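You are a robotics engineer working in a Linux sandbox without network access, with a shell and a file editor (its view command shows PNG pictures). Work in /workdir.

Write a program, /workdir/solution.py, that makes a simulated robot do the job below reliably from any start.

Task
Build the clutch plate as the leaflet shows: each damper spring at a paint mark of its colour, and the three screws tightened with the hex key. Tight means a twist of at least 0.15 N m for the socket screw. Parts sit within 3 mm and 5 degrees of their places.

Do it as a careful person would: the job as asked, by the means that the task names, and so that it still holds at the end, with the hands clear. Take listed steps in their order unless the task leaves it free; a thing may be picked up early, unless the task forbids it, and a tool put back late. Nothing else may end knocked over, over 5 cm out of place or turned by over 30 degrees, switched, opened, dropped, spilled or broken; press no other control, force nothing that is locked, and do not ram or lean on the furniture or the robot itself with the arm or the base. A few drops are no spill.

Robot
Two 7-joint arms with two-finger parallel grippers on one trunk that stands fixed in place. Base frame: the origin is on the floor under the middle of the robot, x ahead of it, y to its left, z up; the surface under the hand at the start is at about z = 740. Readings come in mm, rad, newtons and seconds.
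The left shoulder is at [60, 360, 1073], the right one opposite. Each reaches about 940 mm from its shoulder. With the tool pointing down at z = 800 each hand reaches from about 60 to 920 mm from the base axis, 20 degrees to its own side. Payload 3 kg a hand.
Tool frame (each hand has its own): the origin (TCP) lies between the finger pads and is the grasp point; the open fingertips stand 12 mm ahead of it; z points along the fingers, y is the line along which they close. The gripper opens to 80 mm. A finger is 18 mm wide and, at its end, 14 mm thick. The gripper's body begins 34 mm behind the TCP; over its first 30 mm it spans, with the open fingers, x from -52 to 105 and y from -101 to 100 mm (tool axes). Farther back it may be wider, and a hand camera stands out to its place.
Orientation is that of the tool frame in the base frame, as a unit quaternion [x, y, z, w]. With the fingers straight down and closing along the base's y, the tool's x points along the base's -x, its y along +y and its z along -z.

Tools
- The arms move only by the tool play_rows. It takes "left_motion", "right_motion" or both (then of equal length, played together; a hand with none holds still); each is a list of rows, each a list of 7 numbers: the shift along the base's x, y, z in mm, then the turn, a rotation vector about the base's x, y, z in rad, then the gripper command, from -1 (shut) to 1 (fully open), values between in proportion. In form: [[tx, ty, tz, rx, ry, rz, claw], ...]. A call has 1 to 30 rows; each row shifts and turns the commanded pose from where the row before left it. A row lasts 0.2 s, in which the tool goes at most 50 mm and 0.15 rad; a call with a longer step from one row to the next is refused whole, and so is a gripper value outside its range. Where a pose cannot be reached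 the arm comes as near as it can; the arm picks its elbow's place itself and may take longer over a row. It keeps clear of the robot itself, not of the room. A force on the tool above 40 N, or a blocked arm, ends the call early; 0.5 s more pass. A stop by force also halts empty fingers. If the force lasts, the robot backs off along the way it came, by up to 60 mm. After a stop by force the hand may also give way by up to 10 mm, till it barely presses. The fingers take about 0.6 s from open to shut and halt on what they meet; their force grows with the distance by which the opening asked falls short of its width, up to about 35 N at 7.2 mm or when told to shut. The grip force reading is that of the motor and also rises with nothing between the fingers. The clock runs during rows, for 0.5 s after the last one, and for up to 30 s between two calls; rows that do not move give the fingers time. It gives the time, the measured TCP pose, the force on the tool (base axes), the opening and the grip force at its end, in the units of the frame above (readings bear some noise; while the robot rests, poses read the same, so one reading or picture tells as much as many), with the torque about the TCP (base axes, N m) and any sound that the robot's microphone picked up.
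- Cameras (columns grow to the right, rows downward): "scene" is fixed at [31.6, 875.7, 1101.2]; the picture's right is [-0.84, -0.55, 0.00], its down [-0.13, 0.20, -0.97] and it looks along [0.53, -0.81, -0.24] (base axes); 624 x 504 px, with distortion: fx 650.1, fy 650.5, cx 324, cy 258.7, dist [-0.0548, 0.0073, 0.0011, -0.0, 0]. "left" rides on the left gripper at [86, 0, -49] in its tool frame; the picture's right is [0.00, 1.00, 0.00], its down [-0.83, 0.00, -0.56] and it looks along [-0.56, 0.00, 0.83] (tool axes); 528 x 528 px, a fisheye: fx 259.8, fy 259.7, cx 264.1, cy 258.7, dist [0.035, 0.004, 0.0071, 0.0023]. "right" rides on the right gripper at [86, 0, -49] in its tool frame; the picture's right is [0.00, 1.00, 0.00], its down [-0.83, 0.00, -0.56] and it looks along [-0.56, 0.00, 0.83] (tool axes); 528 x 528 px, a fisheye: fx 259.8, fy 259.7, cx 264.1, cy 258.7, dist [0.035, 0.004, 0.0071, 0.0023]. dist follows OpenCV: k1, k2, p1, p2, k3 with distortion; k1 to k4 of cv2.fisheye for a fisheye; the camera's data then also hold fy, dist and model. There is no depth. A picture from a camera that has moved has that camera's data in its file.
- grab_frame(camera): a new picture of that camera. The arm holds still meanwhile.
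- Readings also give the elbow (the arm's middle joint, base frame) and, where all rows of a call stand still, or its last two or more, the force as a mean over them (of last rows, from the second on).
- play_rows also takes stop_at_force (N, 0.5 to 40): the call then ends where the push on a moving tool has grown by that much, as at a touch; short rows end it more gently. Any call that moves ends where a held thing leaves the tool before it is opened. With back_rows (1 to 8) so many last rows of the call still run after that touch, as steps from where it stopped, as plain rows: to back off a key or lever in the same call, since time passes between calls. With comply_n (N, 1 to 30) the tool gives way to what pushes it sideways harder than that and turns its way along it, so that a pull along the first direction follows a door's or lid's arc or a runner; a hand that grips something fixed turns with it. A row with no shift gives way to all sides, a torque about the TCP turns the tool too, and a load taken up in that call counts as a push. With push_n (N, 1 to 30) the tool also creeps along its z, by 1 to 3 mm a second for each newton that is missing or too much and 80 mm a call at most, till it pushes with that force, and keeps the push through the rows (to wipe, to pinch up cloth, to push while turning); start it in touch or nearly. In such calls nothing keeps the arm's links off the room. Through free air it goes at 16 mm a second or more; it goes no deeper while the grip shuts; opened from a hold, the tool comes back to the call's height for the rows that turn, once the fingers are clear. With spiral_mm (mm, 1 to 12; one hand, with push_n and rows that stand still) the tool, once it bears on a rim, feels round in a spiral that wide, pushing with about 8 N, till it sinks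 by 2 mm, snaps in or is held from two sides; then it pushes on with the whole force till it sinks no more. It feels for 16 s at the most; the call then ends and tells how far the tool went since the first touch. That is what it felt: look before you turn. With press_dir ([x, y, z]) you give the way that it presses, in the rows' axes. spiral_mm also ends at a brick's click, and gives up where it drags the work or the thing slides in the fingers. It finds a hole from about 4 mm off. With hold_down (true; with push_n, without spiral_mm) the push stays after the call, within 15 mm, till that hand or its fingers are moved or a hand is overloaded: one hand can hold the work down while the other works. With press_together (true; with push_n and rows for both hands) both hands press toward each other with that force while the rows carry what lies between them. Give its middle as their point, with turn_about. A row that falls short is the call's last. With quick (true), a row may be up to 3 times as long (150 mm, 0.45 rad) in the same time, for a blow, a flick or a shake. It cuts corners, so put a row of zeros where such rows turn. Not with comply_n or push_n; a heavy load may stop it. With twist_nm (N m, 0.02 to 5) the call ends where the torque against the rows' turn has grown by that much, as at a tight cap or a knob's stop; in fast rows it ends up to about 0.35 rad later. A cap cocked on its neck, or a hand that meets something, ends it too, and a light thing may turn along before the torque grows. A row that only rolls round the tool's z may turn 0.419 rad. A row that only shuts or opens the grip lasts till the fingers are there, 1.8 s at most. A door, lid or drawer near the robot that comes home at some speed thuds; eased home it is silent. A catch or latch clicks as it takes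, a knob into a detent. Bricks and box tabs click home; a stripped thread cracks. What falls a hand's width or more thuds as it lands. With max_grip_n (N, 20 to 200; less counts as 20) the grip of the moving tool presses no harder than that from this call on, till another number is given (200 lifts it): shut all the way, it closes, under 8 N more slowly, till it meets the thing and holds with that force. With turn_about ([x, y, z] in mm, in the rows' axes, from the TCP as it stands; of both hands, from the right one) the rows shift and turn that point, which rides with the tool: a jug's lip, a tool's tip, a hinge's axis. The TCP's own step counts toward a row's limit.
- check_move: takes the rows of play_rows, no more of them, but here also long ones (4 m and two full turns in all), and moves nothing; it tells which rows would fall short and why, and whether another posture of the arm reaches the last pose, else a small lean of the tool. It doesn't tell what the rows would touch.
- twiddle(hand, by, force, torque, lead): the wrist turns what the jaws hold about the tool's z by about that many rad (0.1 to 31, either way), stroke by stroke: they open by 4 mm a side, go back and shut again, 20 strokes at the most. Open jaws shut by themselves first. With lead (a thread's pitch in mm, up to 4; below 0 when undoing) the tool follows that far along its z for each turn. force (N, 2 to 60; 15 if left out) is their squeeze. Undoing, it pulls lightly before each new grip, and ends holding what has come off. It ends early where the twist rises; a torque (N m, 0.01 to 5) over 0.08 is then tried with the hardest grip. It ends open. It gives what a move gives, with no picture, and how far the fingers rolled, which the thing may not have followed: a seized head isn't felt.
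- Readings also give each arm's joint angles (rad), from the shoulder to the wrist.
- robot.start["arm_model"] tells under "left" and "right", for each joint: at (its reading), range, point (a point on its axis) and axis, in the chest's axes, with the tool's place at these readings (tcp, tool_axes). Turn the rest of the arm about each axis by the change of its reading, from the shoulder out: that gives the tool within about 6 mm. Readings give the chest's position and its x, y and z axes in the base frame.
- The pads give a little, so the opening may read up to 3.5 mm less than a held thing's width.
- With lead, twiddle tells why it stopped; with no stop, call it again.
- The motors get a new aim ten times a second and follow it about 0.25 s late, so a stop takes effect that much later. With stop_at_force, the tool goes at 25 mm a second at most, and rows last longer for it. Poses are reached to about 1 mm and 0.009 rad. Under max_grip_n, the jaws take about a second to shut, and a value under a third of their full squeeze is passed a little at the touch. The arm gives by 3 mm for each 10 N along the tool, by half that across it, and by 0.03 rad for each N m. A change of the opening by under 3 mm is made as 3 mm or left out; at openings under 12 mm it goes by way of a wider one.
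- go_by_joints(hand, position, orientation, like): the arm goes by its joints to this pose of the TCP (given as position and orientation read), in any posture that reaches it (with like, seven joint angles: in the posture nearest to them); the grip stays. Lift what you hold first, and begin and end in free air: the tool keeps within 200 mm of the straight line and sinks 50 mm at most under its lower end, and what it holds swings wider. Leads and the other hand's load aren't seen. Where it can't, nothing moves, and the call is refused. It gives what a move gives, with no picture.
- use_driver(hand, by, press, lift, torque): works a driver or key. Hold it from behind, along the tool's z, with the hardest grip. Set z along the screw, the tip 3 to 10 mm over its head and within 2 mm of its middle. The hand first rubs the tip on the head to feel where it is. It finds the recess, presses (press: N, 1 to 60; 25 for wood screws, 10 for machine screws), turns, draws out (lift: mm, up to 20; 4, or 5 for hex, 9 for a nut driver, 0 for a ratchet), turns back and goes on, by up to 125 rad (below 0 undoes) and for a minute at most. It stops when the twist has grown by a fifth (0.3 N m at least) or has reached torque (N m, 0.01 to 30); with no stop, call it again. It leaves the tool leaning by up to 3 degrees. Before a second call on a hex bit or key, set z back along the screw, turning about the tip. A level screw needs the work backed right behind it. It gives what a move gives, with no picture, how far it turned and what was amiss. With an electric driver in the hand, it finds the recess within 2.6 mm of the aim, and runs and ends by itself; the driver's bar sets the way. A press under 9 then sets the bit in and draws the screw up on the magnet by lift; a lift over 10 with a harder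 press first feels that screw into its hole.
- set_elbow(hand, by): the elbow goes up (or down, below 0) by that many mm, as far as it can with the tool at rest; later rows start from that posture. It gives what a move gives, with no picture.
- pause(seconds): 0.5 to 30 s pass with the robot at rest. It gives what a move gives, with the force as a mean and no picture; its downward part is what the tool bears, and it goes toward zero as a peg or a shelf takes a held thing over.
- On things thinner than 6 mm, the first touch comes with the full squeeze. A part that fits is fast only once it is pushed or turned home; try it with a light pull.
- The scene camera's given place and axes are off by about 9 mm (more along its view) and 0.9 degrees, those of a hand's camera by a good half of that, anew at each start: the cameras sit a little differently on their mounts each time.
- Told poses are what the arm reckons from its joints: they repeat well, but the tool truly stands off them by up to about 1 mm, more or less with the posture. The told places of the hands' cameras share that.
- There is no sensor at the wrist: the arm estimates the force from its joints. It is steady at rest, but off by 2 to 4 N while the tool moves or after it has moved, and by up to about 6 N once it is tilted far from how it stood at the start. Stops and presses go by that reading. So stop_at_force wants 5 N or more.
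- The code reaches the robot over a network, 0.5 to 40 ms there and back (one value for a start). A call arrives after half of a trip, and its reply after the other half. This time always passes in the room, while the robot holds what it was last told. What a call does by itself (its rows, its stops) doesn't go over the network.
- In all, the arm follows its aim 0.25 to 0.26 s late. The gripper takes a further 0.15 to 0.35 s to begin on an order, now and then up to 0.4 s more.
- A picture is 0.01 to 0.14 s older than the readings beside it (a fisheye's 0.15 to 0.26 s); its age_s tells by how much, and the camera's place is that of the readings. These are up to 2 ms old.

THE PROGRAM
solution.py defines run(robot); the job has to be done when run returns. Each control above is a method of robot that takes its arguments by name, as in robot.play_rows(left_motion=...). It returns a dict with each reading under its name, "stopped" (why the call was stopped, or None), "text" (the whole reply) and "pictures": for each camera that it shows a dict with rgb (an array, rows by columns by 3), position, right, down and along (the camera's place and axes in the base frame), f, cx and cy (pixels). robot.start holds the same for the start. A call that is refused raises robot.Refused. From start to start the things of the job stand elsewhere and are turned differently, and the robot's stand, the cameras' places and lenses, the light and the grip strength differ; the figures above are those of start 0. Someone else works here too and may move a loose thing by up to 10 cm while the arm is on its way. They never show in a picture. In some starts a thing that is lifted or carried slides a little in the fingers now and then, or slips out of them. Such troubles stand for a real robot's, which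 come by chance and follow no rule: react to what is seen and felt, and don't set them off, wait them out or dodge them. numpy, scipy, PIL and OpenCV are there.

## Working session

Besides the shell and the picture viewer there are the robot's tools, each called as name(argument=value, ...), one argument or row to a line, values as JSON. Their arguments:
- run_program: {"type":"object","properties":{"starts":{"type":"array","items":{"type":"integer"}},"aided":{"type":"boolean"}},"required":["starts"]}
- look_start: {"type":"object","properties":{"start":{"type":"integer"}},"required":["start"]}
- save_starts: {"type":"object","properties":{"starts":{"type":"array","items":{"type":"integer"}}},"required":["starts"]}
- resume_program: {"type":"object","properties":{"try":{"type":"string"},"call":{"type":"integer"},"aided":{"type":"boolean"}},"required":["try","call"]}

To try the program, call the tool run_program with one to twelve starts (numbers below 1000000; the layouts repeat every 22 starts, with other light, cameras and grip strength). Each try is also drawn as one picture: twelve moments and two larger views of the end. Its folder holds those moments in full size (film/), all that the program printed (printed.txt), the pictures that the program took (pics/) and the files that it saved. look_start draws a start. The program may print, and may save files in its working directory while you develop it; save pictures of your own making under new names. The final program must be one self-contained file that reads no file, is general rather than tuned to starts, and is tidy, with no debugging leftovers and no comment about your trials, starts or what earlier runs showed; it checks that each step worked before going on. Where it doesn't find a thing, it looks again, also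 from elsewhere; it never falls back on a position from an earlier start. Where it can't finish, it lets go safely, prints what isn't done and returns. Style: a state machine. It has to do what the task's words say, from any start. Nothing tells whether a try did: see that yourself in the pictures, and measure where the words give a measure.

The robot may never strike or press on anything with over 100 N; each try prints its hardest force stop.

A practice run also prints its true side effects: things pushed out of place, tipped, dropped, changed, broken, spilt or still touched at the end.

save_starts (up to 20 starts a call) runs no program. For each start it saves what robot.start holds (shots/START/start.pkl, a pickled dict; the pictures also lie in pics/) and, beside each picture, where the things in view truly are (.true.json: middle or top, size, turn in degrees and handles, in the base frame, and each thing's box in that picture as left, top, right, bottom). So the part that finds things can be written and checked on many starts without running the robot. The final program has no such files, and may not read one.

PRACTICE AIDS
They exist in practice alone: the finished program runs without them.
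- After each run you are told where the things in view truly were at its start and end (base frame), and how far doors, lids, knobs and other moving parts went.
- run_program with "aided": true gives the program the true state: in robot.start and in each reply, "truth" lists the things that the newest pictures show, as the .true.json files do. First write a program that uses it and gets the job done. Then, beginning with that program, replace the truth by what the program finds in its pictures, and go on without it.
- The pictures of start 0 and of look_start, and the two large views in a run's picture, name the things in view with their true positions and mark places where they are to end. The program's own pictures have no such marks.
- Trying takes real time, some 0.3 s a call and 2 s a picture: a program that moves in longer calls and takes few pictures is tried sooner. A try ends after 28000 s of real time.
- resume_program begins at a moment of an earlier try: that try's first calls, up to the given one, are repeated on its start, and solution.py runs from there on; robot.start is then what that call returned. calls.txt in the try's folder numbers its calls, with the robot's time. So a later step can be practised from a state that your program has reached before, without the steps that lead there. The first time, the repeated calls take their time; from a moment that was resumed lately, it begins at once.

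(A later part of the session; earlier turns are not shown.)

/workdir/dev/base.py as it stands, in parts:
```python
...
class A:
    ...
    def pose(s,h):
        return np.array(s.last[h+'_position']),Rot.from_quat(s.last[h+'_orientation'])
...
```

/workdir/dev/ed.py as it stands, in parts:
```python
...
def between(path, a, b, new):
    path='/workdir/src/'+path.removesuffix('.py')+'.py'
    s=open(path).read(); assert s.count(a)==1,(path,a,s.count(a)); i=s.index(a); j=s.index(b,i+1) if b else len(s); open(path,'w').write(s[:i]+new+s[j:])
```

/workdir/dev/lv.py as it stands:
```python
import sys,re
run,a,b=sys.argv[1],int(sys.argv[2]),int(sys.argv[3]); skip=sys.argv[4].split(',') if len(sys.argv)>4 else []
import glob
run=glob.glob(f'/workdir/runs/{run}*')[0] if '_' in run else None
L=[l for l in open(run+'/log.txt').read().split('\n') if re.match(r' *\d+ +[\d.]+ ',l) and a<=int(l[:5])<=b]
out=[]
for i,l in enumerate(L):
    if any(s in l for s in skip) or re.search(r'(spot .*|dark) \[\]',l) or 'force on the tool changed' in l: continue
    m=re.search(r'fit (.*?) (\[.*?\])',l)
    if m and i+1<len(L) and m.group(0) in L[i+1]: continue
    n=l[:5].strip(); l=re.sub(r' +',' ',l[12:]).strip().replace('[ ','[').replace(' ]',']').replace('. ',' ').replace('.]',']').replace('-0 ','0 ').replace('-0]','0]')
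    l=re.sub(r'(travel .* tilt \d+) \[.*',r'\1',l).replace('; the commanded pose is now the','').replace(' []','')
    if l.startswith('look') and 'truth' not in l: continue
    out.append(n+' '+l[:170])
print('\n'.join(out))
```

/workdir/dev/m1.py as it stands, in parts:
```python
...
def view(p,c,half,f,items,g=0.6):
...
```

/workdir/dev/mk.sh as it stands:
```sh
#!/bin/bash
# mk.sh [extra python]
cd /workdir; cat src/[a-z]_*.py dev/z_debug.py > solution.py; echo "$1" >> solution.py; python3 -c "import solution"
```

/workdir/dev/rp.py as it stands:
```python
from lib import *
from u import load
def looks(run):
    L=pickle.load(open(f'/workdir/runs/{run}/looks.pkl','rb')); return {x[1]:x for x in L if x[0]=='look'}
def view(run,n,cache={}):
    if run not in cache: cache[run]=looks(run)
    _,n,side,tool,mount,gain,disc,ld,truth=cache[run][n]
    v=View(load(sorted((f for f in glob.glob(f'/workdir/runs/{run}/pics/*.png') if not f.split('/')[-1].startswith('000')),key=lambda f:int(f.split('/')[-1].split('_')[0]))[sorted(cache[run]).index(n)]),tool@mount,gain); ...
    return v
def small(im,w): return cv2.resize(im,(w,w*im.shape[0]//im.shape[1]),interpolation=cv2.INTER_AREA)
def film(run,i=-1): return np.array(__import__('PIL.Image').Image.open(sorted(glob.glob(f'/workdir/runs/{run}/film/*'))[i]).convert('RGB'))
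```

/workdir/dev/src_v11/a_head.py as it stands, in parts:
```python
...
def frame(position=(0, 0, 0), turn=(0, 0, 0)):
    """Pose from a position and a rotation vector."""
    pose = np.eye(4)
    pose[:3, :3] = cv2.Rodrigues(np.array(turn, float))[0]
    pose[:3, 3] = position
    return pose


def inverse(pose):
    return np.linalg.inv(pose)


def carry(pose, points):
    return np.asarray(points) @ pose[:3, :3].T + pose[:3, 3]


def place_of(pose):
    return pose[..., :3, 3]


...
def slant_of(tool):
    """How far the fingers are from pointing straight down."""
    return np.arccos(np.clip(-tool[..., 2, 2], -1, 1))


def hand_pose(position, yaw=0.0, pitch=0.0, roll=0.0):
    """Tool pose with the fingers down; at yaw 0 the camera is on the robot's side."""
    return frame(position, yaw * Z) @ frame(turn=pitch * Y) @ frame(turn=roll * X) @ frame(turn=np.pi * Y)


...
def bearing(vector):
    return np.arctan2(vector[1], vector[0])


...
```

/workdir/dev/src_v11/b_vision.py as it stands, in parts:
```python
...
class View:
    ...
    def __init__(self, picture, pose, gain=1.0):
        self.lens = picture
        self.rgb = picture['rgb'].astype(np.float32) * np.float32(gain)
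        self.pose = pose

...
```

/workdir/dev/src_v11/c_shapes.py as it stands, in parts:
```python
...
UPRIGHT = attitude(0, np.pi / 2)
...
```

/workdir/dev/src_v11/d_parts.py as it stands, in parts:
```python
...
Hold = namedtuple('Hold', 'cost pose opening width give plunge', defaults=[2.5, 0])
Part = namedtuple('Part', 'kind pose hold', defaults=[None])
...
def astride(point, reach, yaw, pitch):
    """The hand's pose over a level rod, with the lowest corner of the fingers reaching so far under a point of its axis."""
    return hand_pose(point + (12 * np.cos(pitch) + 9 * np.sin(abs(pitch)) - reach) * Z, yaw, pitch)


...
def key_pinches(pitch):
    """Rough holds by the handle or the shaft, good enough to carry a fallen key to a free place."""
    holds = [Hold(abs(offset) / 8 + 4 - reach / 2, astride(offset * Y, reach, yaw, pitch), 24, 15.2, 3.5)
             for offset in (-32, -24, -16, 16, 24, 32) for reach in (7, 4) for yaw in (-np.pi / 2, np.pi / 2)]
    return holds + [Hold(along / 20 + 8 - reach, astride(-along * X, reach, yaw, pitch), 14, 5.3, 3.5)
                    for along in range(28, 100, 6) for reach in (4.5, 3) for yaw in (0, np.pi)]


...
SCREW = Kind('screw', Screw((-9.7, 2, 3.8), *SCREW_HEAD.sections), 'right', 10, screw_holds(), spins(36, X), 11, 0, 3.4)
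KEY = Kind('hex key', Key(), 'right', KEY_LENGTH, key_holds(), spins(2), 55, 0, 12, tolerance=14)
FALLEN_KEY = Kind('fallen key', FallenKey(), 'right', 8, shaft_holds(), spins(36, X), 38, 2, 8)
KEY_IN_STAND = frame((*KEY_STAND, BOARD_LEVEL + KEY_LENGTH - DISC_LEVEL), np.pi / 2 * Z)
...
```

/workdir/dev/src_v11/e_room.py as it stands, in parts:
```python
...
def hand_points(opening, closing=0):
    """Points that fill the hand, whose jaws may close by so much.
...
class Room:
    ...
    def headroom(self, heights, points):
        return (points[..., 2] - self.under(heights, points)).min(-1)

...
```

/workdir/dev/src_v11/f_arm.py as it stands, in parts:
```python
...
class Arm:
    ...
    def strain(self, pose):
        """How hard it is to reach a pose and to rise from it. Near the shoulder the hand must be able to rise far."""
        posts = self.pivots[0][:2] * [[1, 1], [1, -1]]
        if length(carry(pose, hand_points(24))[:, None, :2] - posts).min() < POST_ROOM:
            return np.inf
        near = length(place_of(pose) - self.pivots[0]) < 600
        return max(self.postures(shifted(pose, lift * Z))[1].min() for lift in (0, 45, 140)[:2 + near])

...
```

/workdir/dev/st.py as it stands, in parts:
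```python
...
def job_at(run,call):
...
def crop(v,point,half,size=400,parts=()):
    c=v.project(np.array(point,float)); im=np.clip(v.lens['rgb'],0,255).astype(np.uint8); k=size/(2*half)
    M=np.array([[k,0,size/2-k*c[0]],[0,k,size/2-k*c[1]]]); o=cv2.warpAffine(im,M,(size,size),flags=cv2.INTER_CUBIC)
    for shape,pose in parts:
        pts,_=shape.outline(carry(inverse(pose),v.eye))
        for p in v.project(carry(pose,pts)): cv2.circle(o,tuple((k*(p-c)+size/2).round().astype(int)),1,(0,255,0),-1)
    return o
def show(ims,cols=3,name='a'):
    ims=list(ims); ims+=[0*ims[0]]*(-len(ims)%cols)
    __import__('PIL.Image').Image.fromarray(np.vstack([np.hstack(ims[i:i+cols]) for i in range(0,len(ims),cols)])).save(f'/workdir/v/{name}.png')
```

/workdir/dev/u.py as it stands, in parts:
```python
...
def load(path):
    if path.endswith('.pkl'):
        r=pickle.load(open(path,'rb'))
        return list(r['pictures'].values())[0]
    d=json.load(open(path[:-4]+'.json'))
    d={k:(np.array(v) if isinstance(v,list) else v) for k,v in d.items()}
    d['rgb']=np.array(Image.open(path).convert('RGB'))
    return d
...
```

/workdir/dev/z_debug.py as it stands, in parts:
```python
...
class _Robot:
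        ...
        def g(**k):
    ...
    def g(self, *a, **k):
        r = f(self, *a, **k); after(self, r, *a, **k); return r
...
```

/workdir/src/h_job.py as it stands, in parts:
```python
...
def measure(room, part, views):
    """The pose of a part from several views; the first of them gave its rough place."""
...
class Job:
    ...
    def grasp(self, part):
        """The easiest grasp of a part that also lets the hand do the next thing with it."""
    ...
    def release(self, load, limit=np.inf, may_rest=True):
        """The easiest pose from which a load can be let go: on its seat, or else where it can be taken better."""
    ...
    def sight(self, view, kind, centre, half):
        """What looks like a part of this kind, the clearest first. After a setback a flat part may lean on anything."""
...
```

```bash
cd /workdir/dev; cat > t110.py <<'E'
from st import *
ims=[]
for run,ns in (('032_start315',(907,910,913)),):
    j=job_at(run,ns[-1]); vs=[view(run,n) for n in ns]
    p=[q for q in j.room.loose if q.kind is FALLEN_KEY][0]; p=measure(j.room,p,vs); print(np.round(inverse(j.room.disc)@p.pose,2))
    ims+=[crop(v,place_of(p.pose),150,480,[(FALLEN_KEY.shape,p.pose)]) for v in vs]
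show(ims)
E
OMP_NUM_THREADS=1 python3 t110.py; python3 lv.py 032_start320 750 800 "pause,grab" | cut -c1-200
```

```text
750 travel right [400 -360 1370] yaw 0 tilt 0
751 travel left [455 270.5 996.1] yaw 0 tilt 0
753 loose
753 TROUBLE no hex key is within reach
753 STATE recover fallen key 2
756 travel left [545.3 70.6 922.1] yaw 0 tilt 0
758 fit MARKS [758] q=0.27 [497 70.4 778.3] d [-0.3 0.1 0] deg [0 0 0.1]
758 STATE find fallen key 2
759 travel left [495.4 -69.9 996.1] yaw 0 tilt 0
761 spot fallen key [(0.62, [595.0, -84.0])]
761 loose [([595.0, -84.0, 760.0], 0)]
762 travel left [537.4 -82.1 854.1] yaw 178 tilt 0
764 spot fallen key [(0.7, [595.0, -84.0])]
764 loose [([595.0, -84.0, 760.0], 0)]
766 travel left [516.2 -79 804.1] yaw -122 tilt 0
771 travel left [554.5 -152.9 804.1] yaw 178 tilt 0
773 fit fallen key [764, 768, 773] q=0.48 [595.8 -84 760.3] d [0.1 0 0] deg [0 0 0]
773 fit fallen key [773] q=0.43 [596.1 -84.8 761.8] d [0.3 -0.8 1.5] deg [0 0 0]
773 MISSED the fallen key cannot be grasped there
775 travel left [400 470 1250] yaw 0 tilt 0
777 travel right [660 -85.9 864.6] yaw 0 tilt 0
779 spot fallen key [(0.7, [596.0, -84.0])]
779 loose [([596.0, -84.0, 760.0], 0)]
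782 travel right [640 -155.9 814.6] yaw 0 tilt 0
787 travel right [600 -2.9 814.6] yaw 30 tilt 0
789 fit fallen key [779, 784, 789] q=0.52 [595.7 -84.3 760.3] d [0.2 0 0] deg [0 0 0]
789 fit fallen key [789] q=0.65 [594.7 -83.9 761.6] d [-1 0.5 1.3] deg [0 0 0]
789 MISSED the fallen key cannot be grasped there
790 travel right [461.9 -171.6 1006.6] yaw 0 tilt 0
792 spot fallen key [(0.6, [596.0, -84.0])]
792 loose [([596.0, -84.0, 760.0], 0)]
793 travel right [586.6 -288.3 1006.6] yaw -30 tilt 0
795 spot fallen key [(0.63, [596.0, -84.0])]
795 loose [([596.0, -84.0, 760.0], 0)]
796 travel right [412.2 -311.7 994.6] yaw 0 tilt 0
798 loose [([596.0, -84.0, 760.0], 0)]
799 travel right [511.5 68.4 1034.6] yaw 0 tilt 0Traceback (most recent call last):
  File "/workdir/dev/t110.py", line 5, in <module>
    p=[q for q in j.room.loose if q.kind is FALLEN_KEY][0]; p=measure(j.room,p,vs); print(np.round(inverse(j.room.disc)@p.pose,2))
      ~~~~~~~~~~~~~~~~~~~~~~~~~~~~~~~~~~~~~~~~~~~~~~~~~^^^
IndexError: list index out of range
```

View /workdir/v/a.png

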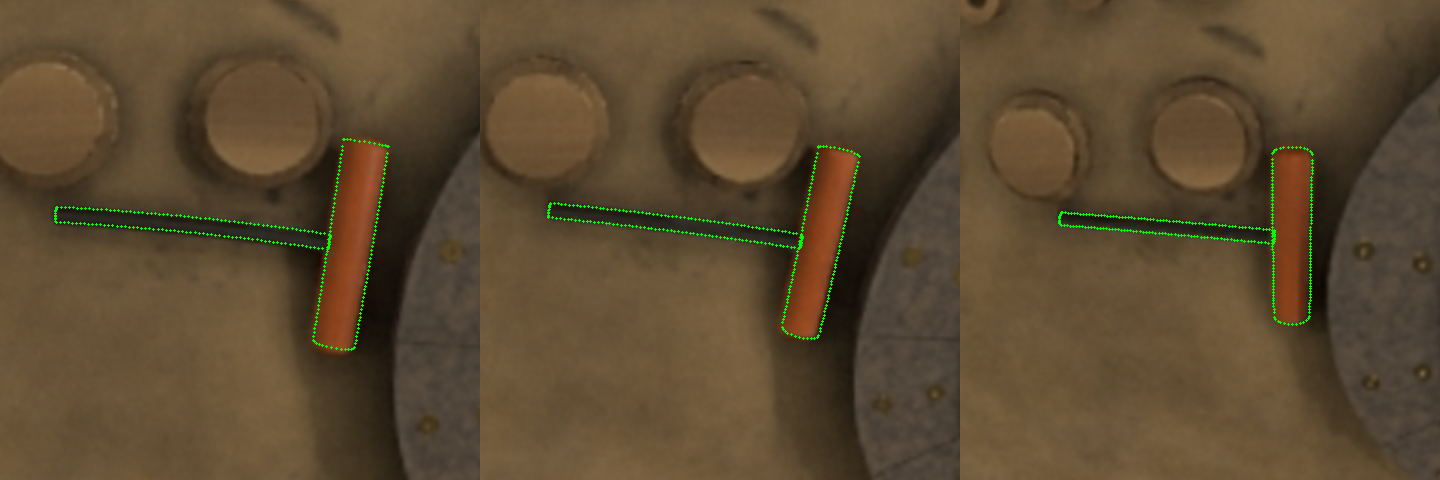

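```bash
cd /workdir/dev; cat > t110.py <<'E'
from st import *
ims=[]
for run,ns in (('032_start315',(907,910,913)),('032_start320',(779,784,789))):
    j=job_at(run,ns[-1]); vs=[view(run,n) for n in ns]; j.use=lambda s:None
    c={'032_start315':(388,-79),'032_start320':(596,-84)}[run]
    p=j.sight(vs[0],FALLEN_KEY,np.r_[c,752.3],50)[0]; p=measure(j.room,p,vs); print(np.round(inverse(j.room.disc)@p.pose,2))
    pickle.dump(p.pose,open(f'/tmp/{run}.pkl','wb'))
    ims+=[crop(v,place_of(p.pose),150,480,[(FALLEN_KEY.shape,p.pose)]) for v in vs]
show(ims)
E
OMP_NUM_THREADS=1 python3 t110.py
```

```text
[[   0.08   -1.     -0.   -108.45]
 [   1.      0.08   -0.05 -148.53]
 [   0.05    0.      1.    -18.01]
 [   0.      0.      0.      1.  ]]
[[   1.      0.05   -0.05   98.15]
 [  -0.05    1.      0.   -154.86]
 [   0.05    0.      1.    -18.01]
 [   0.      0.      0.      1.  ]]
```

View /workdir/v/a.png

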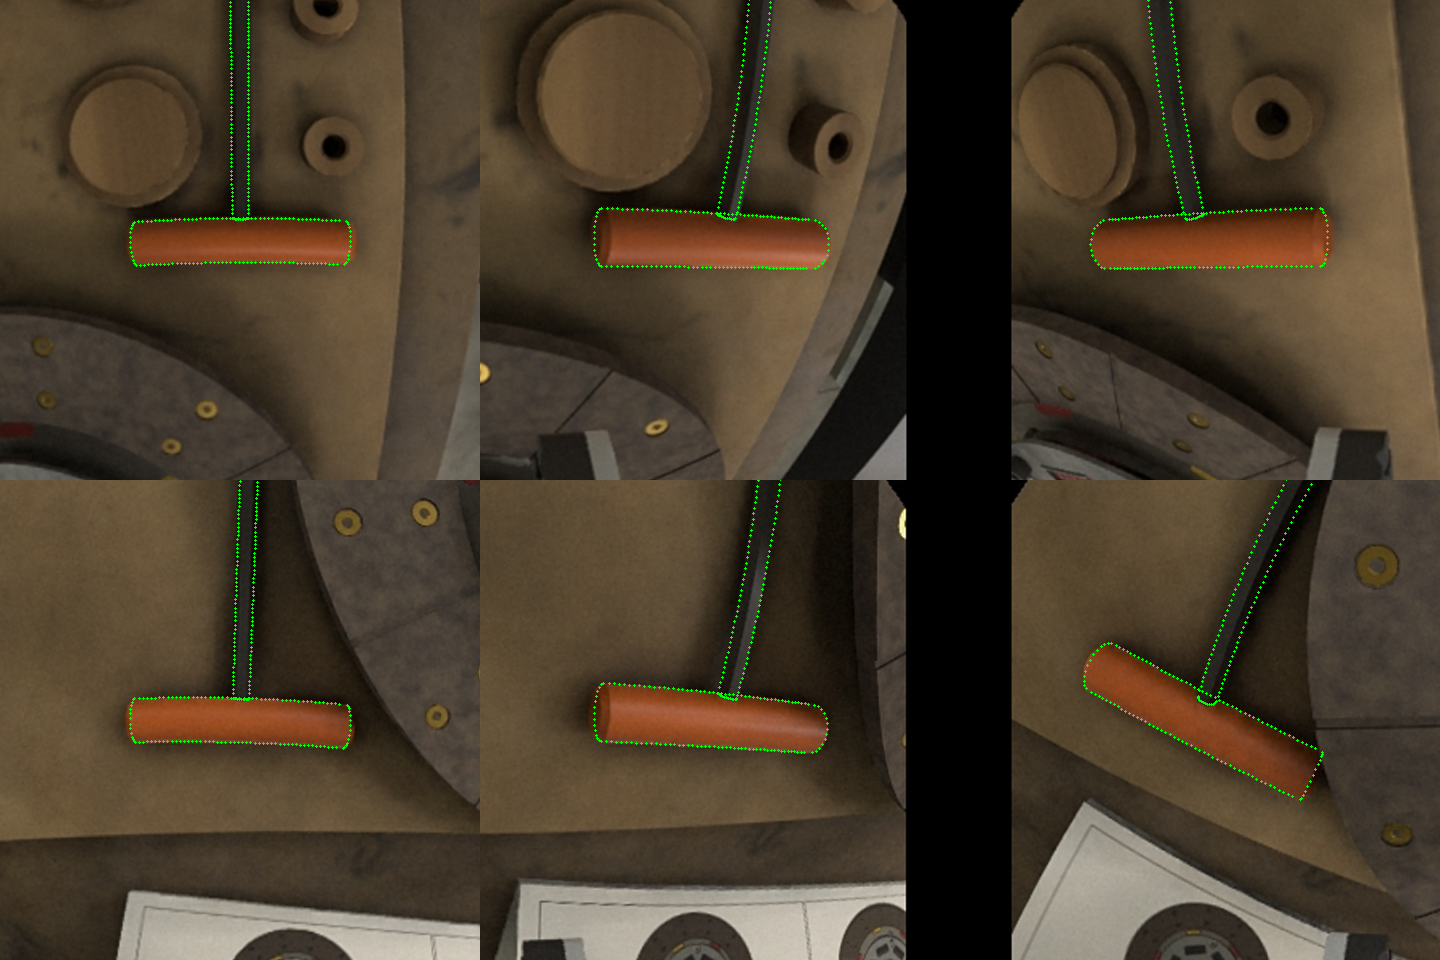

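```bash
cd /workdir/dev; cat > t111.py <<'E'
from st import *
for run,n in (('032_start315',913),('032_start320',789)):
    j=job_at(run,n); pose=pickle.load(open(f'/tmp/{run}.pkl','rb')); part=Part(FALLEN_KEY,pose); j.room.loose=[]
    print(run,j.room.foot,[p.kind.name for p in j.todo])
    for side in ('right','left'):
        j.arm=j.arms[side]; j.arm.failures=[]
        maps=j.room.maps([]); stat={}
        for pitch in (0,0.15,-0.15,0.3,-0.3,0.45,-0.45):
            for h in key_pinches(pitch):
                p=pose@h.pose; hr=j.room.headroom(maps[-1][0],carry(p,hand_points(h.opening,h.opening-h.width)))
                if hr<=0.2: r='room'
                elif j.arm.strain(p)==np.inf: r='reach'
                else:
                    c=j.release(Part(FALLEN_KEY,inverse(h.pose),h)); r='release' if c.cost==np.inf else 'ok'
                stat.setdefault((h.width,r),[]).append((pitch,tuple(place_of(h.pose)[:2].round()),round(hr,1)))
        print(side,{k:len(v) for k,v in stat.items()})
        for k,v in stat.items():
            if k[1]!='room': print('   ',k,v[:6])
E
OMP_NUM_THREADS=1 python3 t111.py | sed 's/np.float64//g;s/np.float32//g' | cut -c1-300
```

```text
032_start315 165 ['fallen key', 'hex key']
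right {(15.2, 'room'): 168, (5.3, 'room'): 336}
left {(15.2, 'room'): 168, (5.3, 'room'): 336}
032_start320 165 ['fallen key', 'hex key']
right {(15.2, 'room'): 168, (5.3, 'room'): 336}
left {(15.2, 'room'): 168, (5.3, 'room'): 336}
```

```bash
cd /workdir/dev; cat t104.py; cat ed.py; sed -n 1,60p ../src/b_vision.py
```

```text
from t103 import *
def one(c):
    j=setup(c); rng=np.random.default_rng(c[0]+c[1]); out=[]; T=[]; H=j.room.heights()
    shape=FALLEN_KEY.shape; dense=np.vstack([shape.hull[::2],*[x*X+2.85*Rod.AROUND[::4] for x in range(-105,-8,4)],*[y*Y+8*np.roll(Rod.AROUND[::3],-1,1)@frame(turn=np.pi/2*X)[:3,:3] for y in range(-36,37,4)]])
    while len(out)<14:
        t=rng.uniform(0.1,1); tip=np.array(KEY_STAND)*(1-t)+t*np.array([rng.uniform(-100,60),-90])+rng.normal(0,25,2)
        yaw=rng.normal(1.2,1.3); p=j.room.at(tip,0)+108*heading(yaw)
        best=None
        for rise in np.arange(-0.4,0.41,0.047/2):
            for roll in np.arange(-0.4,0.41,0.05):
                pose=frame(p)@attitude(yaw,rise)@frame(turn=roll*X); z=-j.room.headroom(H,carry(pose,dense)); e=z-25*np.sin(rise)+0.01*abs(roll)
                if best is None or e<best[0]: best=(e,shifted(pose,z*Z),rise,roll)
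        _,pose,rise,roll=best
        if j.room.on_board(place_of(pose))[0]<TABLE_EDGE+10: continue
        t0=time.time(); g=j.grasp(Part(FALLEN_KEY,pose)); T.append(time.time()-t0)
        out.append('NONE%s%s'%(j.room.on_board(place_of(pose)).round(),np.degrees([yaw,rise,roll]).round()) if g.hold is None else 'r' if g.hold.give>3 else 'd%.0f'%np.degrees(slant_of(g.pose)))
    return "%.1f %.1f "%(np.mean(T),max(T))+str(c)+' '+' '.join(out)
if __name__=='__main__':
    with Pool(2) as p: print('\n'.join(p.map(one,CS)))
def sub(path, old, new):
    path='/workdir/src/'+path.removesuffix('.py')+'.py'
    s=open(path).read(); assert s.count(old)==1,(path,old[:50],s.count(old)); open(path,'w').write(s.replace(old,new))
def between(path, a, b, new):
    path='/workdir/src/'+path.removesuffix('.py')+'.py'
    s=open(path).read(); assert s.count(a)==1,(path,a,s.count(a)); i=s.index(a); j=s.index(b,i+1) if b else len(s); open(path,'w').write(s[:i]+new+s[j:])
# ---------------------------------------------------------------- pictures

class View:
    """A hand camera's fisheye picture with the pose of the camera."""

    def __init__(self, picture, pose, gain=1.0):
        self.lens = picture
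        self.rgb = picture['rgb'].astype(np.float32) * np.float32(gain)
        self.pose = pose

    @property
    def eye(self):
        return place_of(self.pose)

    def project(self, points):
        lens, k = self.lens, self.lens['dist']
        x, y, z = np.moveaxis((points - self.eye) @ self.pose[:3, :3], -1, 0)
        across = np.hypot(x, y) + 1e-9
        angle = np.arctan2(across, z)
        scale = angle * np.polyval([*k[::-1], 1], angle ** 2) / across
        return np.stack([lens['cx'] + lens['f'] * scale * x, lens['cy'] + lens['fy'] * scale * y], -1)

    def colours(self, pixels):
        return cv2.remap(self.rgb, pixels.astype(np.float32), None, cv2.INTER_LINEAR)

    def colours_at(self, points):
        return self.colours(self.project(points[None]))[0]

    def flat(self, plane, half, step):
        """The picture as it falls on a square in a plane: grid points in that plane's frame, and their colours."""
        ticks = np.arange(-int(half / step), int(half / step) + 1) * step
        grid = ticks[:, None, None] * X + ticks[None, :, None] * Y
        return grid, self.colours(self.project(carry(plane, grid)))


def told_pose(picture):
    axes = np.c_[picture['right'], picture['down'], picture['along']]
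    return frame(picture['position'], Rotation.from_matrix(axes).as_rotvec())


def hue(colours, tint):
    """How much of the tint a colour has, whatever its brightness."""
    return np.log(colours + 8) @ np.float32(tint)


def rate(strips, blur=1.6):
    return ndimage.gaussian_filter1d(strips, blur, axis=1, order=1, mode='nearest')


def find_edges(view, points, normals, sharpness, reach):
    """Near each outline point, the pixel with the sharpest edge across the outline."""
    pixels = view.project(points)
    ways = unit(view.project(points + 0.1 * normals) - pixels)
    steps = np.arange(-reach - 2, reach + 2.1, 0.5)
    along = np.array([-1, 0, 1])[:, None, None] * (ways @ [[0, 1], [-1, 0]])
    strips = np.mean([view.colours((pixels + side)[:, None] + steps[:, None] * ways[:, None]) for side in along], 0)
    slope = sharpness(strips)
    peak = (slope / (1 + (steps / (1.5 * reach)) ** 2))[:, 2:-2].argmax(1) + 2
    before, top, after = (slope[np.arange(len(peak)), peak + i] for i in (-1, 0, 1))
    fraction = np.clip(0.5 * (after - before) / np.maximum(2 * top - before - after, 1e-9), -1, 1)
```

```bash
cd /workdir/dev; sed -n 60,211p ../src/b_vision.py; sed -n 1,120p ../src/c_shapes.py
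```

```text
    fraction = np.clip(0.5 * (after - before) / np.maximum(2 * top - before - after, 1e-9), -1, 1)
    inside = (np.minimum(pixels, np.array(view.rgb.shape[1::-1]) - pixels) > reach + 3).all(1)
    weights = np.clip(top / 0.015, 0, 1) * inside * (top >= np.maximum(before, after))
    return pixels + (steps[peak] + 0.5 * fraction)[:, None] * ways, ways, weights


def robust_fit(misfit, count, scale):
    """Least squares that gives little weight to outliers."""
    return least_squares(misfit, np.zeros(count), loss='cauchy', f_scale=scale, max_nfev=8).x


def moved(pose, change):
    """The pose shifted (mm) and turned (hundredths of a radian) about its own axes."""
    return pose @ frame(change[:3], change[3:6] / 100)


def fit(views, shape, pose, play, reaches=(6, 3, 2)):
    """Fit a shape's outline to the pictures. Returns the pose and the share of the outline that lies on edges.

    play: how far each of the six freedoms may go, or a row of six for each way in which the shape can move."""
    play = np.array(play, float)
    spread = play.T if play.ndim > 1 else np.diag(play)[:, play > 0]
    start, change = pose, np.zeros(spread.shape[1])
    for reach in reaches:
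        pose = moved(start, spread @ change)
        found = []
        for view in views:
            points, normals = shape.outline(carry(inverse(pose), view.eye))
            edges = find_edges(view, carry(pose, points), normals @ pose[:3, :3].T, shape.sharpness, reach)
            found.append((view, points, *edges))

        def gaps(extra):
            trial = moved(start, spread @ (change + extra))
            return np.concatenate([dot(view.project(carry(trial, points)) - edges, ways)
                                   for view, points, edges, ways, _ in found])

        weights = np.concatenate([item[-1] for item in found])
        change = change + robust_fit(lambda extra: np.r_[weights * gaps(extra), 0.3 * (change + extra)],
                                     len(change), reach / 5)
    return moved(start, spread @ change), np.mean((weights > 0.3) & (np.abs(gaps(0 * change)) < 1.2))


@lru_cache(maxsize=None)
def templates(shape, step):
    """The shape's turns, and for each a picture of its outline's inward normals."""
    cells = int(length(shape.rims[:, :2]).max() / step) + 2
    yaws = np.arange(0, 2 * np.pi / shape.folds, 2.2 / cells) if shape.folds else [0]
    pictures = np.zeros((len(yaws), 2 * cells + 1, 2 * cells + 1, 2), np.float32)
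    for yaw, picture in zip(yaws, pictures):
        rims = turned(shape.rims, yaw)
        np.add.at(picture, tuple((rims[:, :2].T / step).round().astype(int) + cells), -rims[:, 3:5] / len(rims))
    return yaws, pictures


def spot(view, shape, plane, half, step=2.0):
    """Search a square round a plane's origin for a shape. Returns (score, pose) pairs, best first."""
    yaws, pictures = templates(shape, step)
    cells = pictures.shape[1] // 2
    grid, colours = view.flat(plane, half + cells * step, step)
    tone = hue(colours, shape.tint)
    slopes = np.dstack([ndimage.gaussian_filter(tone, 1.2, order=order) for order in ((1, 0), (0, 1))])
    slopes /= length(slopes)[..., None] + shape.contrast
    scores = np.array([cv2.matchTemplate(slopes, picture, cv2.TM_CCORR) for picture in pictures])
    best = scores.max(0)
    peaks = np.argwhere((best == ndimage.maximum_filter(best, int(1.3 * cells))) & (best > shape.least))
    found = [(best[i, j], plane @ frame(grid[i + cells, j + cells], yaws[scores[:, i, j].argmax()] * Z)) for i, j in peaks]
    return sorted(found, key=lambda item: -item[0])


def dark_spots(view, centre, half, before=None):
    """Search a level square round centre for things of a screw's size, like spot.

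    They are darker than what lies round them, or than an earlier view from the same place."""
    grid, colours = view.flat(frame(centre), half + 24, 1.5)
    tone = hue(colours, BRIGHT)
    if before:
        least, ground = 0.25, ndimage.minimum_filter(hue(before.flat(frame(centre), half + 24, 1.5)[1], BRIGHT), 3)
    else:
        least, ground = 0.55, ndimage.percentile_filter(tone, 25, footprint=cv2.circle(np.zeros((25, 25)), (12, 12), 11, 1))
    scores = ndimage.gaussian_filter(np.clip((ground - tone) / 0.25, 0, 1), 3)[16:-16, 16:-16]
    peaks = np.argwhere((scores == ndimage.maximum_filter(scores, 13)) & (scores > least))
    found = [(scores[i, j], frame(centre + grid[i + 16, j + 16]) @ UPRIGHT) for i, j in peaks]
    return sorted(found, key=lambda item: -item[0])


def edge_maps(view, centre, axes, cells, step):
    """How clearly a dark thing's edge shows round centre, for each of 16 ways that the edge may face."""
    ticks = np.arange(-cells, cells + 1) * step
    colours = view.colours(view.project(centre + np.dstack(np.meshgrid(ticks, ticks, indexing='ij')) @ axes.T))
    tone = colours @ BRIGHT / (ndimage.gaussian_filter(colours.mean(2), 6) + 10)
    tone -= ndimage.gaussian_filter(tone, 2.2 / step)
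    slopes = np.array([ndimage.gaussian_filter(tone, 0.8, order=order) / step for order in ((1, 0), (0, 1))])
    across = np.tensordot(heading(round_the_clock(16))[:, :2], slopes, 1)
    return either_way(across / (np.hypot(across, 1.5 * np.roll(across, 4, 0)) + 0.06)) - 0.15


def either_way(slope):
    """An edge counts most if the thing is the darker side."""
    return np.maximum(slope, -0.6 * slope)


def sweep(views, shape, centre, levels, step=0.6):
    """The best pose of a small dark part near centre, of all in which it rests on one of the levels."""
    ticks, margin = np.arange(-9, 9.1, 0.8), int(18 / step)
    feet = np.stack(np.meshgrid(ticks, ticks, levels - centre[2]), -1).reshape(-1, 3)
    cells, sights = margin + int(13 / step), []
    for view in views:
        eye = view.eye - centre
        axes = attitude(bearing(eye), np.arcsin(unit(eye)[2]))[:3, 1:3]
        windows = sliding_window_view(edge_maps(view, centre, axes, cells, step), (2 * margin + 1,) * 2, (1, 2))
        sights.append((eye, axes, windows))
    found = []
    for index, rise in enumerate(np.arcsin(np.linspace(-1, 1, 260))):
        turn = attitude(2.4 * index, rise)
        places, scores = feet - carry(turn, shape.hull)[:, 2].min() * Z, 0
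        for eye, axes, windows in sights:
            points, normals = (item @ turn[:3, :3].T @ axes for item in shape.outline(eye @ turn[:3, :3]))
            facing = (bearing(normals.T) * 8 / np.pi).round().astype(int) % 16
            sums = windows[(facing, *(points.T / step).round().astype(int) + cells - margin)].sum(0)
            shifts = places @ axes / step / (1 - places @ eye / dot(eye, eye))[:, None]
            scores = scores + sums[tuple(np.clip(shifts.T.round().astype(int) + margin, 0, 2 * margin))]
        found.append((scores.max(), frame(centre + places[scores.argmax()]) @ turn))
    return max(found, key=lambda item: item[0])[1]


def calibrate(views, tools, mount, disc):
    """Find the camera's true place on the hand, and the disc, from views of the paint marks."""
    marks = MARK_RADIUS * heading(SIXTHS)
    sightings = []
    for view in views:
        rough = spot(view, WINDOWS, frame(place_of(disc)), 40)
        start = frame(place_of(rough[0][1]), rotation_of(disc)) if rough else disc
        pose, share = fit([view], MARKS, start, [10, 10, 10, 4, 4, 6], (8, 5, 3, 2))
        if share < 0.45:
            raise Trouble('the paint marks are not in sight')
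        sightings.append(view.project(carry(pose, marks)))

    def guess(change):
        return moved(mount, change[:6]), moved(disc, np.r_[change[6:8], 0, 0, 0, change[8]])

    def misfit(change):
        camera, plate = guess(change)
        for view, tool in zip(views, tools):
            view.pose = tool @ camera
        return np.ravel([view.project(carry(plate, marks)) - seen for view, seen in zip(views, sightings)])

    change = least_squares(lambda change: np.r_[misfit(change), 0.02 * change], np.zeros(9)).x
    if misfit(change).std() > 0.9:
        raise Trouble('the views of the disc do not agree')
    return guess(change)


# ---------------------------------------------------------------- the parts' outlines

RED, YELLOW, BLUE, STEEL = (1, -1.3, 0.3), (-0.3, 1.3, -1), (-1, 0, 1), (-1, 0, 1)
ORANGE, BRIGHT = (1.6, -2, 0.4), np.float32([1, 0, -0.6])
UPRIGHT = attitude(0, np.pi / 2)
KEY_LENGTH = 108
SIXTHS = round_the_clock(6) + np.pi / 6
THIRDS = round_the_clock(3) + np.pi / 3
MARK_RADIUS, WINDOW_RADIUS, POST_RADIUS = 85.5, 52.0, 70.0


def turned(outline, angle):
    return carry(frame(turn=angle * Z), np.reshape(outline, (-1, 3))).reshape(-1, 6)


def circle(radius, centre=(0, 0, 0)):
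    """Outline points with their outward normals; a negative radius makes a hole."""
    ways = heading(round_the_clock(int(16 + 1.5 * abs(radius))))
    return np.c_[centre + radius * ways, ways]


def oblong(long, wide):
    rows = [(t * long, side * wide / 2, 0, 0, side, 0) for side in (-1, 1) for t in np.linspace(-0.4, 0.4, 8)]
    rows += [(side * long / 2, t * wide, 0, side, 0, 0) for side in (-1, 1) for t in np.linspace(-0.33, 0.33, 6)]
    return np.array(rows)


def window(angle, radius, wide, long):
    """Outline of an oblong hole that lies across the given heading."""
    rows = turned(oblong(long, wide), np.pi / 2) * [1, 1, 1, -1, -1, -1]
    return turned(rows + [radius, 0, 0, 0, 0, 0], angle)


def paint_mark(angle):
    normals = heading(np.r_[round_the_clock(12) + np.pi / 12, np.repeat([0, np.pi], 5)])
    along = np.r_[np.sign(normals[:12, 1]), np.tile(np.linspace(-0.8, 0.8, 5), 2)]
    return turned(np.c_[MARK_RADIUS * X + 10.3 * along[:, None] * Y + 3.5 * normals, normals], angle)


def hub_rims():
    rim = circle(74)
    notches = [window(angle, 68, 10, 16.5)[np.r_[8:28]] for angle in THIRDS]
    return [rim[np.cos(3 * bearing(rim.T)) > -0.88], *notches, *[window(a, WINDOW_RADIUS, 20.6, 36.6) for a in SIXTHS]]


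def cover_rims():
    holes = [circle(-4.3, POST_RADIUS * heading(angle)) for angle in THIRDS]
    return [circle(80), *holes, *[window(a, WINDOW_RADIUS, 16, 37) for a in SIXTHS]]


class Plate:
    """A flat part with a boss (radius, height) in its middle; the origin lies in its top face."""

    contrast, least, sure = 0.02, 0.34, 0.6
    play = (2, 2, 2, 2, 2, 4)
    leans = [frame(turn=lean * way) for lean in (0.1, 0.22, 0.34) for way in heading(round_the_clock(8))]

    def __init__(self, rims, thickness, tint, folds, boss=(0, 0)):
        self.rims, self.thickness, self.tint, self.folds, self.boss = np.vstack(rims), thickness, tint, folds, boss
        self.blocks = [self.rims[:, :3], circle(boss[0], boss[1] * Z)[:, :3]]
        self.hull = self.rims[:, :3] - thickness * Z
        self.radius = length(self.rims[:, :2]).max()
        self.underside = np.vstack([self.hull, circle(boss[0] or self.radius, -thickness * Z)[:, :3]])

    def sharpness(self, strips):
        change = rate(strips) / (strips.mean((1, 2), keepdims=True) + 10)
        return length(change) if self.tint is None else -change @ unit(np.array(self.tint, float))

    def steadied(self, pose):
        """The pose made level if it nearly is."""
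        return frame(place_of(pose), bearing(pose[:3, 0]) * Z) if pose[2, 2] > 0.995 else pose

    def outline(self, eye):
        """The points of the outline that the eye sees, with their outward normals."""
        points, normals = self.rims[:, :3].copy(), self.rims[:, 3:]
        points[dot(normals, eye - points) > 0, 2] -= self.thickness
        sight = unit(eye - points)
        normals = unit(normals * sight[:, 2:] - Z * dot(normals, sight)[:, None])
        seen = np.ones(len(points), bool)
        for level in np.linspace(0.2, 1, 5) * self.boss[1]:
            crossing = points + sight * ((level - points[:, 2]) / sight[:, 2])[:, None]
            seen &= length(crossing[:, :2]) > self.boss[0] + 1.5
        return points[seen], normals[seen]


class Ring(Plate):
    """One of the flat rings; least is the score that a sighting of it needs."""

    leans = [frame(turn=lean * way) for lean in (0.15, 0.35, 0.6) for way in heading(round_the_clock(8))]

    def __init__(self, thickness, tint, least):
        super().__init__([circle(29.3), circle(-21.8)], thickness, tint, None)
        self.least = least

    def outline(self, eye):
        """The inner wall lies in the shade, so the hole shows by its upper edge."""
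        points, normals = super().outline(eye)
        points[length(points[:, :2]) < 25, 2] = 0
        return points, normals


class Rod:
    """A dark part made of cylinders (from, to, radius) along its x axis."""

    AROUND = np.roll(heading(round_the_clock(28)), 1, axis=1)

    def __init__(self, *sections):
        self.sections = sections
        self.blocks = [np.vstack([x * X + r * self.AROUND for x in ends]) for *ends, r in sections]
        self.hull = np.vstack(self.blocks)
        self.radius = max(radius for *_, radius in sections)

    def sharpness(self, strips):
        tone = strips @ BRIGHT / (strips.mean((1, 2))[:, None] + 10)
        return 1.5 * either_way(rate(tone) - rate(tone, 5))

    def steadied(self, pose):
        """The pose without roll, and at a rise at which the part rests if it is near one."""
        rise = np.arcsin(np.clip(pose[2, 0], -1, 1))
        nearest = min(self.rises, key=lambda other: abs(other - rise))
```

```bash
cd /workdir/dev; export OMP_NUM_THREADS=1; (time python3 t104.py) 2>&1 | cut -c1-330; cat > e1.py <<'E'
from ed import *
between('d_parts','def astride','def shaft_holds','''def astride(point, reach, yaw, pitch, roll=0.0):
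    """The hand's pose over a level rod, with the lowest corner of the fingers reaching so far under a point of its axis."""
    height = 12 * np.cos(pitch) + 9 * np.sin(abs(pitch)) - reach
    return frame(point, yaw * Z) @ frame(turn=roll * X) @ hand_pose(height * Z, 0, pitch)


''')
between('d_parts','    holds = [Hold(abs(offset) / 8 + 4 - reach / 2, astride','\n\nWASHER','''    holds = [Hold(abs(offset) / 8 + 6 - reach / 2, astride(offset * Y, reach, yaw, pitch, roll), 21, 15.2, 3.5)
             for offset in (-32, -25, -18, -13, 13, 18, 25, 32) for yaw in (-np.pi / 2, np.pi / 2)
             for reach, roll in ((7, 0), (4, 0), (2.5, 0.2), (2.5, -0.2))]
    return holds + [Hold(along / 20 + 8 - reach, astride(-along * X, reach, yaw, pitch, roll), 13, 5.3, 3.5)
                    for along in range(22, 100, 6) for yaw in (0, np.pi)
                    for reach, roll in ((4.5, 0), (3, 0), (2, 0.18), (2, -0.18))]
''')
E
python3 e1.py; ./mk.sh; cat lib.py | head -20; python3 t111.py | sed 's/np.float64//g;s/np.float32//g' | cut -c1-300;  (time python3 t104.py) 2>&1 | cut -c1-330
```

```text
1.9 4.2 (547, 70) d43 d37 d41 d26 d47 d30 r d32 d49 d42 r d48 d30 d32
1.8 2.8 (447, -80) d40 d32 d32 d32 d22 d32 r d34 d30 r NONE[-190. -203.][120.  -8. -11.] d39 d32 r
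1.7 2.7 (747, -30) r d42 r r d29 d42 d21 d27 d38 r r d36 d33 d44
2.2 3.7 (497, 70) d20 d30 d32 d45 d28 r d16 d26 d42 d26 d42 r d45 d51
2.0 4.4 (697, -80) d43 d25 d24 d35 r d31 r d32 d49 d28 r d48 d30 d23
2.3 3.9 (497, 20) d22 d48 d47 d36 d41 d42 d47 d35 d32 r d32 d25 d51 d34
1.9 3.5 (497, -80) d32 d27 d21 d32 r d21 d41 d32 d30 d17 d41 d41 NONE[-178. -224.][139.   1. -11.] r
1.8 3.9 (597, 20) d43 d25 d41 d26 d47 d30 r d32 d49 d35 r d48 d30 d32
2.2 3.9 (547, -30) d22 d48 d47 d36 d41 d42 d47 d28 d32 r d32 d25 d44 d42
1.9 2.8 (547, 20) d20 d30 d25 d45 d20 d28 d16 d26 d42 d17 d42 r d45 d51

real	2m52.119s
user	4m45.504s
sys	0m0.724s
import sys,pickle,glob,json,time
src=''.join(open(f).read() for f in sorted(glob.glob('/workdir/src/[a-z]_*.py')))
if open('/workdir/dev/_sol.py').read()!=src: open('/workdir/dev/_sol.py','w').write(src)
from _sol import *
import _sol as S
from u import save,tile,label,gam,up
np.set_printoptions(precision=2,suppress=True,linewidth=200)
def rec(path):
    r=pickle.load(open(f'/workdir/runs/{path}.pkl','rb')); h=list(r['pictures'])[0]; s=r['state']
    return r['pictures'][h],(frame(s[h+'_position'],Rotation.from_quat(s[h+'_orientation']).as_rotvec()) if h!='scene' else None),r
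def overlay(view,sets,centre=None,half=100,f=3,g=0.7):
    if centre is None: x0=y0=0; im=view.rgb
    else:
        u,v=np.round(view.project(np.array(centre,float))).astype(int); x0,y0=u-half,v-half
        im=np.pad(view.rgb,((300,300),(300,300),(0,0)))[y0+300:y0+300+2*half,x0+300:x0+300+2*half]
    im=gam(up(np.clip(im,0,255).astype(np.uint8),f),g)
    for pts,col in zip(sets,[(0,255,0),(255,0,255),(0,255,255),(255,255,255)]*9):
        for q in (view.project(pts)-[x0,y0]+0.5)*f-0.5:
            x,y=np.round(q).astype(int)
            if 0<=x<im.shape[1]-1 and 0<=y<im.shape[0]-1: im[y:y+2,x:x+2]=col
032_start315 165 ['fallen key', 'hex key']
right {(15.2, 'room'): 418, (15.2, 'ok'): 23, (5.3, 'room'): 728, (15.2, 'reach'): 6, (15.2, 'release'): 1}
    (15.2, 'ok') [(0, ((0.0), (13.0)), (2.8)), (0, ((2.0), (13.0)), (1.8)), (0, ((0.0), (13.0)), (2.8)), (0, ((2.0), (13.0)), (1.8)), (0.15, ((0.0), (13.0)), (2.8)), (0.15, ((2.0), (13.0)), (1.8))]
    (15.2, 'reach') [(0.3, ((0.0), (13.0)), (2.8)), (-0.3, ((0.0), (13.0)), (2.8)), (0.45, ((0.0), (13.0)), (2.8)), (0.45, ((2.0), (13.0)), (1.8)), (-0.45, ((2.0), (13.0)), (1.8)), (-0.45, ((2.0), (18.0)), (1.8))]
    (15.2, 'release') [(-0.45, ((0.0), (13.0)), (2.8))]
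left {(15.2, 'room'): 418, (15.2, 'ok'): 23, (5.3, 'room'): 728, (15.2, 'reach'): 7}
    (15.2, 'ok') [(0, ((0.0), (13.0)), (2.8)), (0, ((2.0), (13.0)), (1.8)), (0, ((0.0), (13.0)), (2.8)), (0, ((2.0), (13.0)), (1.8)), (0.15, ((0.0), (13.0)), (2.8)), (0.15, ((2.0), (13.0)), (1.8))]
    (15.2, 'reach') [(-0.3, ((2.0), (13.0)), (1.8)), (-0.3, ((2.0), (18.0)), (1.8)), (0.45, ((2.0), (13.0)), (1.8)), (0.45, ((2.0), (18.0)), (1.8)), (-0.45, ((0.0), (13.0)), (2.8)), (-0.45, ((2.0), (13.0)), (1.8))]
032_start320 165 ['fallen key', 'hex key']
right {(15.2, 'room'): 448, (5.3, 'room'): 705, (5.3, 'ok'): 23}
    (5.3, 'ok') [(0, ((-22.0), (-2.0)), (0.9)), (0, ((-22.0), (-2.0)), (0.9)), (0, ((-28.0), (-2.0)), (0.6)), (0, ((-28.0), (-2.0)), (0.6)), (0, ((-34.0), (-2.0)), (0.3)), (0, ((-34.0), (-2.0)), (0.3))]
left {(15.2, 'room'): 448, (5.3, 'room'): 705, (5.3, 'ok'): 23}
    (5.3, 'ok') [(0, ((-22.0), (-2.0)), (0.9)), (0, ((-22.0), (-2.0)), (0.9)), (0, ((-28.0), (-2.0)), (0.6)), (0, ((-28.0), (-2.0)), (0.6)), (0, ((-34.0), (-2.0)), (0.3)), (0, ((-34.0), (-2.0)), (0.3))]
2.8 5.5 (547, 70) d43 d37 d41 d26 d47 d30 r d32 d49 d42 r d48 d30 d32
3.1 6.2 (447, -80) d40 d32 d32 d32 d22 d32 r d34 d30 r NONE[-190. -203.][120.  -8. -11.] d39 d32 r
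2.5 4.0 (747, -30) r d42 r r d29 d42 d21 d27 d38 r r d36 d33 d44
3.3 5.1 (497, 70) d20 d30 d32 d45 d28 d21 d16 d26 d42 d26 d42 r d45 d51
2.9 5.5 (697, -80) d43 d25 d24 d35 r d31 r d32 d49 d28 r d48 d30 d23
3.6 5.4 (497, 20) d22 d48 d47 d36 d41 d42 d47 d35 d32 r d32 d25 d51 d34
3.1 6.2 (497, -80) d32 d27 d21 d32 r d21 d41 d32 d30 d17 d41 d41 r r
3.2 5.4 (597, 20) d43 d25 d41 d26 d47 d30 r d32 d49 d35 r d48 d30 d32
3.9 6.2 (547, -30) d22 d48 d47 d36 d41 d42 d47 d28 d32 r d32 d25 d44 d42
3.2 4.8 (547, 20) d20 d30 d25 d45 d20 d28 d16 d26 d42 d17 d42 r d45 d51

real	4m39.736s
user	7m32.180s
sys	0m1.286s
```

```bash
cd /workdir/dev; export OMP_NUM_THREADS=1; python3 lv.py 032_start312 725 760 "pause,grab" | cut -c1-200; python3 lv.py 032_start313 715 740 "pause,grab" | cut -c1-200
```

```text
726 dark [(0.82, [349.0, -262.0]), (0.72, [382.0, -298.0])]
726 loose [([347.0, -262.0, 762.0], 90), ([377.0, -295.0, 762.0], 90)]
727 travel right [442.8 -308.1 868.5] yaw 60 tilt 0
730 travel right [405.3 -176 868.5] yaw -30 tilt 0
732 fit screw [726, 729, 732] q=0.56 [345.7 -257 758.4] d [0.1 0.1 0] deg [0 0 0]
732 fit screw [732] q=0.69 [345.5 -258 758.3] d [-0.2 -0.9 -0.1] deg [0 0 0]
732 MISSED the screw cannot be grasped there
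733 travel right [449.7 -171.6 1008.5] yaw 0 tilt 0
735 dark [(0.8, [349.0, -259.0]), (0.67, [557.0, 35.0])]
735 loose [([349.0, -259.0, 762.0], 90)]
736 travel right [400 -360 1370] yaw 0 tilt 0
737 travel left [403.8 -263.6 860] yaw 0 tilt 0
739 dark [(0.8, [346.0, -262.0]), (0.76, [382.0, -299.0])]
739 loose [([346.0, -262.0, 762.0], 90), ([382.0, -299.0, 762.0], 90)]
742 travel left [285.5 -307.7 836.4] yaw -90 tilt 23
747 travel left [355.8 -161.6 860] yaw 0 tilt 0
749 fit screw [739, 744, 749] q=0.61 [344.9 -256.9 758.7] d [0.2 -0.1 0] deg [0 0 0]
749 fit screw [749] q=0.83 [345 -257.2 758.5] d [0.1 -0.3 -0.2] deg [0 0 0]
749 MISSED the screw cannot be grasped there
750 travel left [400 470 1250] yaw 0 tilt 0
751 travel right [567 -290.7 1008.5] yaw -60 tilt 0
753 dark [(0.82, [351.0, -261.0])]
753 loose [([345.0, -257.0, 759.0], 1), ([356.0, -260.0, 770.0], 90)]
754 travel right [399.7 -311.6 996.5] yaw 0 tilt 0
756 dark [(0.8, [347.0, -258.0]), (0.62, [258.0, -240.0])]
756 loose [([346.0, -260.0, 762.0], 90)]
757 travel right [499.6 68.4 1036.5] yaw 0 tilt 0
759 dark [(0.72, [631.0, 247.0])]
759 loose [([346.0, -260.0, 762.0], 90), ([661.0, 271.0, 750.0], 90)]
760 travel right [532.3 68.3 974.5] yaw 0 tilt 0
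716 travel left [455.9 -196.4 845.5] yaw 0 tilt 23
718 fit screw [708, 713, 718] q=0.63 [407.1 -249.1 758.5] d [-0.3 0.1 0] deg [0 0 0]
718 fit screw [718] q=0.70 [407.4 -249.1 757.8] d [0.4 0.1 -0.8] deg [0 0 0]
718 MISSED the screw cannot be grasped there
720 travel left [400 470 1250] yaw 0 tilt 0
721 travel right [501.9 -172.1 1002.1] yaw 0 tilt 0
723 dark [(0.78, [408.0, -251.0]), (0.7, [605.0, 34.0]), (0.63, [329.0, -146.0])]
724 travel right [462.9 -253.1 862.1] yaw 0 tilt 0
726 dark [(0.79, [407.0, -252.0]), (0.69, [419.0, -297.0])]
727 travel right [468.9 -340.4 862.1] yaw 30 tilt 0
730 travel right [416.4 -149.6 862.1] yaw 0 tilt 0
732 fit screw [726, 729, 732] q=0.59 [407.5 -249.2 759.5] d [-0.2 0.2 0] deg [0 0 0]
732 fit screw [732] q=0.81 [407.1 -248.9 759] d [-0.5 0.3 -0.5] deg [0 0 0]
732 MISSED the screw cannot be grasped there
733 travel right [400 -360 1370] yaw 0 tilt 0
734 travel left [480.2 -298.9 865.9] yaw 0 tilt 0
736 dark [(0.57, [401.0, -257.0]), (0.57, [396.0, -332.0])]
736 MISSED the screw is not where it was seen
737 travel left [400 470 1250] yaw 0 tilt 0
738 travel right [632 -272 1002.1] yaw 0 tilt 0
```

```bash
cd /workdir/dev; export OMP_NUM_THREADS=1; cat > t112.py <<'E'
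from st import *
from multiprocessing import Pool
def one(a):
    run,ns,c=a
    j=job_at(run,ns[-1]); vs=[view(run,n) for n in ns]; j.arm=j.arms['right']; j.room.disc=j.arm.disc
    p=measure(j.room,Part(SCREW,frame((*c,762))@UPRIGHT),vs); out=[str(np.round(inverse(j.room.disc)@p.pose,2)[:3,[0,3]].T)]
    j.room.loose=[p]; others=[q for q in j.room.built if q.kind is not KEY]
    for turn in (0,30,60,90,120,150,None):
        j.room.built=others+([] if turn is None else [Part(KEY,j.room.disc@KEY_IN_STAND@frame(turn=np.radians(turn)*Z))])
        for a in j.arms.values(): a.failures=[]
        t=time.time(); g=j.grasp(p)
        out.append(f'{turn} {g.cost:.1f} '+('' if g.hold is None else f'give {g.hold.give} slant {slant_of(g.pose):.2f} yaw {np.degrees(bearing(-g.pose[:3,0])):.0f}')+' %.1fs'%(time.time()-t))
    pickle.dump(p.pose,open(f'/tmp/{run}.pkl','wb'))
    return '\n'.join(out),[crop(v,place_of(p.pose),120,400,[(SCREW.shape,p.pose)]) for v in vs]
if __name__=='__main__':
    with Pool(2) as p: r=p.map(one,[('032_start312',(726,729,732),(347,-260)),('032_start313',(726,729,732),(407,-251))])
    print('\n'.join(x[0] for x in r)); show([i for x in r for i in x[1]])
E
python3 t112.py
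```

```text
[[   0.22   -0.97    0.14]
 [-151.32 -326.89  -19.94]]
0 inf  0.3s
30 inf  0.3s
60 inf  0.3s
90 inf  0.5s
120 inf  0.6s
150 inf  0.5s
None 30.8 give 9.5 slant 0.30 yaw 100 3.1s
[[  -0.33   -0.87    0.38]
 [-139.81 -319.53  -18.83]]
0 inf  0.3s
30 inf  0.5s
60 inf  0.9s
90 inf  0.6s
120 inf  0.5s
150 inf  0.5s
None 14.1 give 2.5 slant 0.02 yaw 69 5.4s
```

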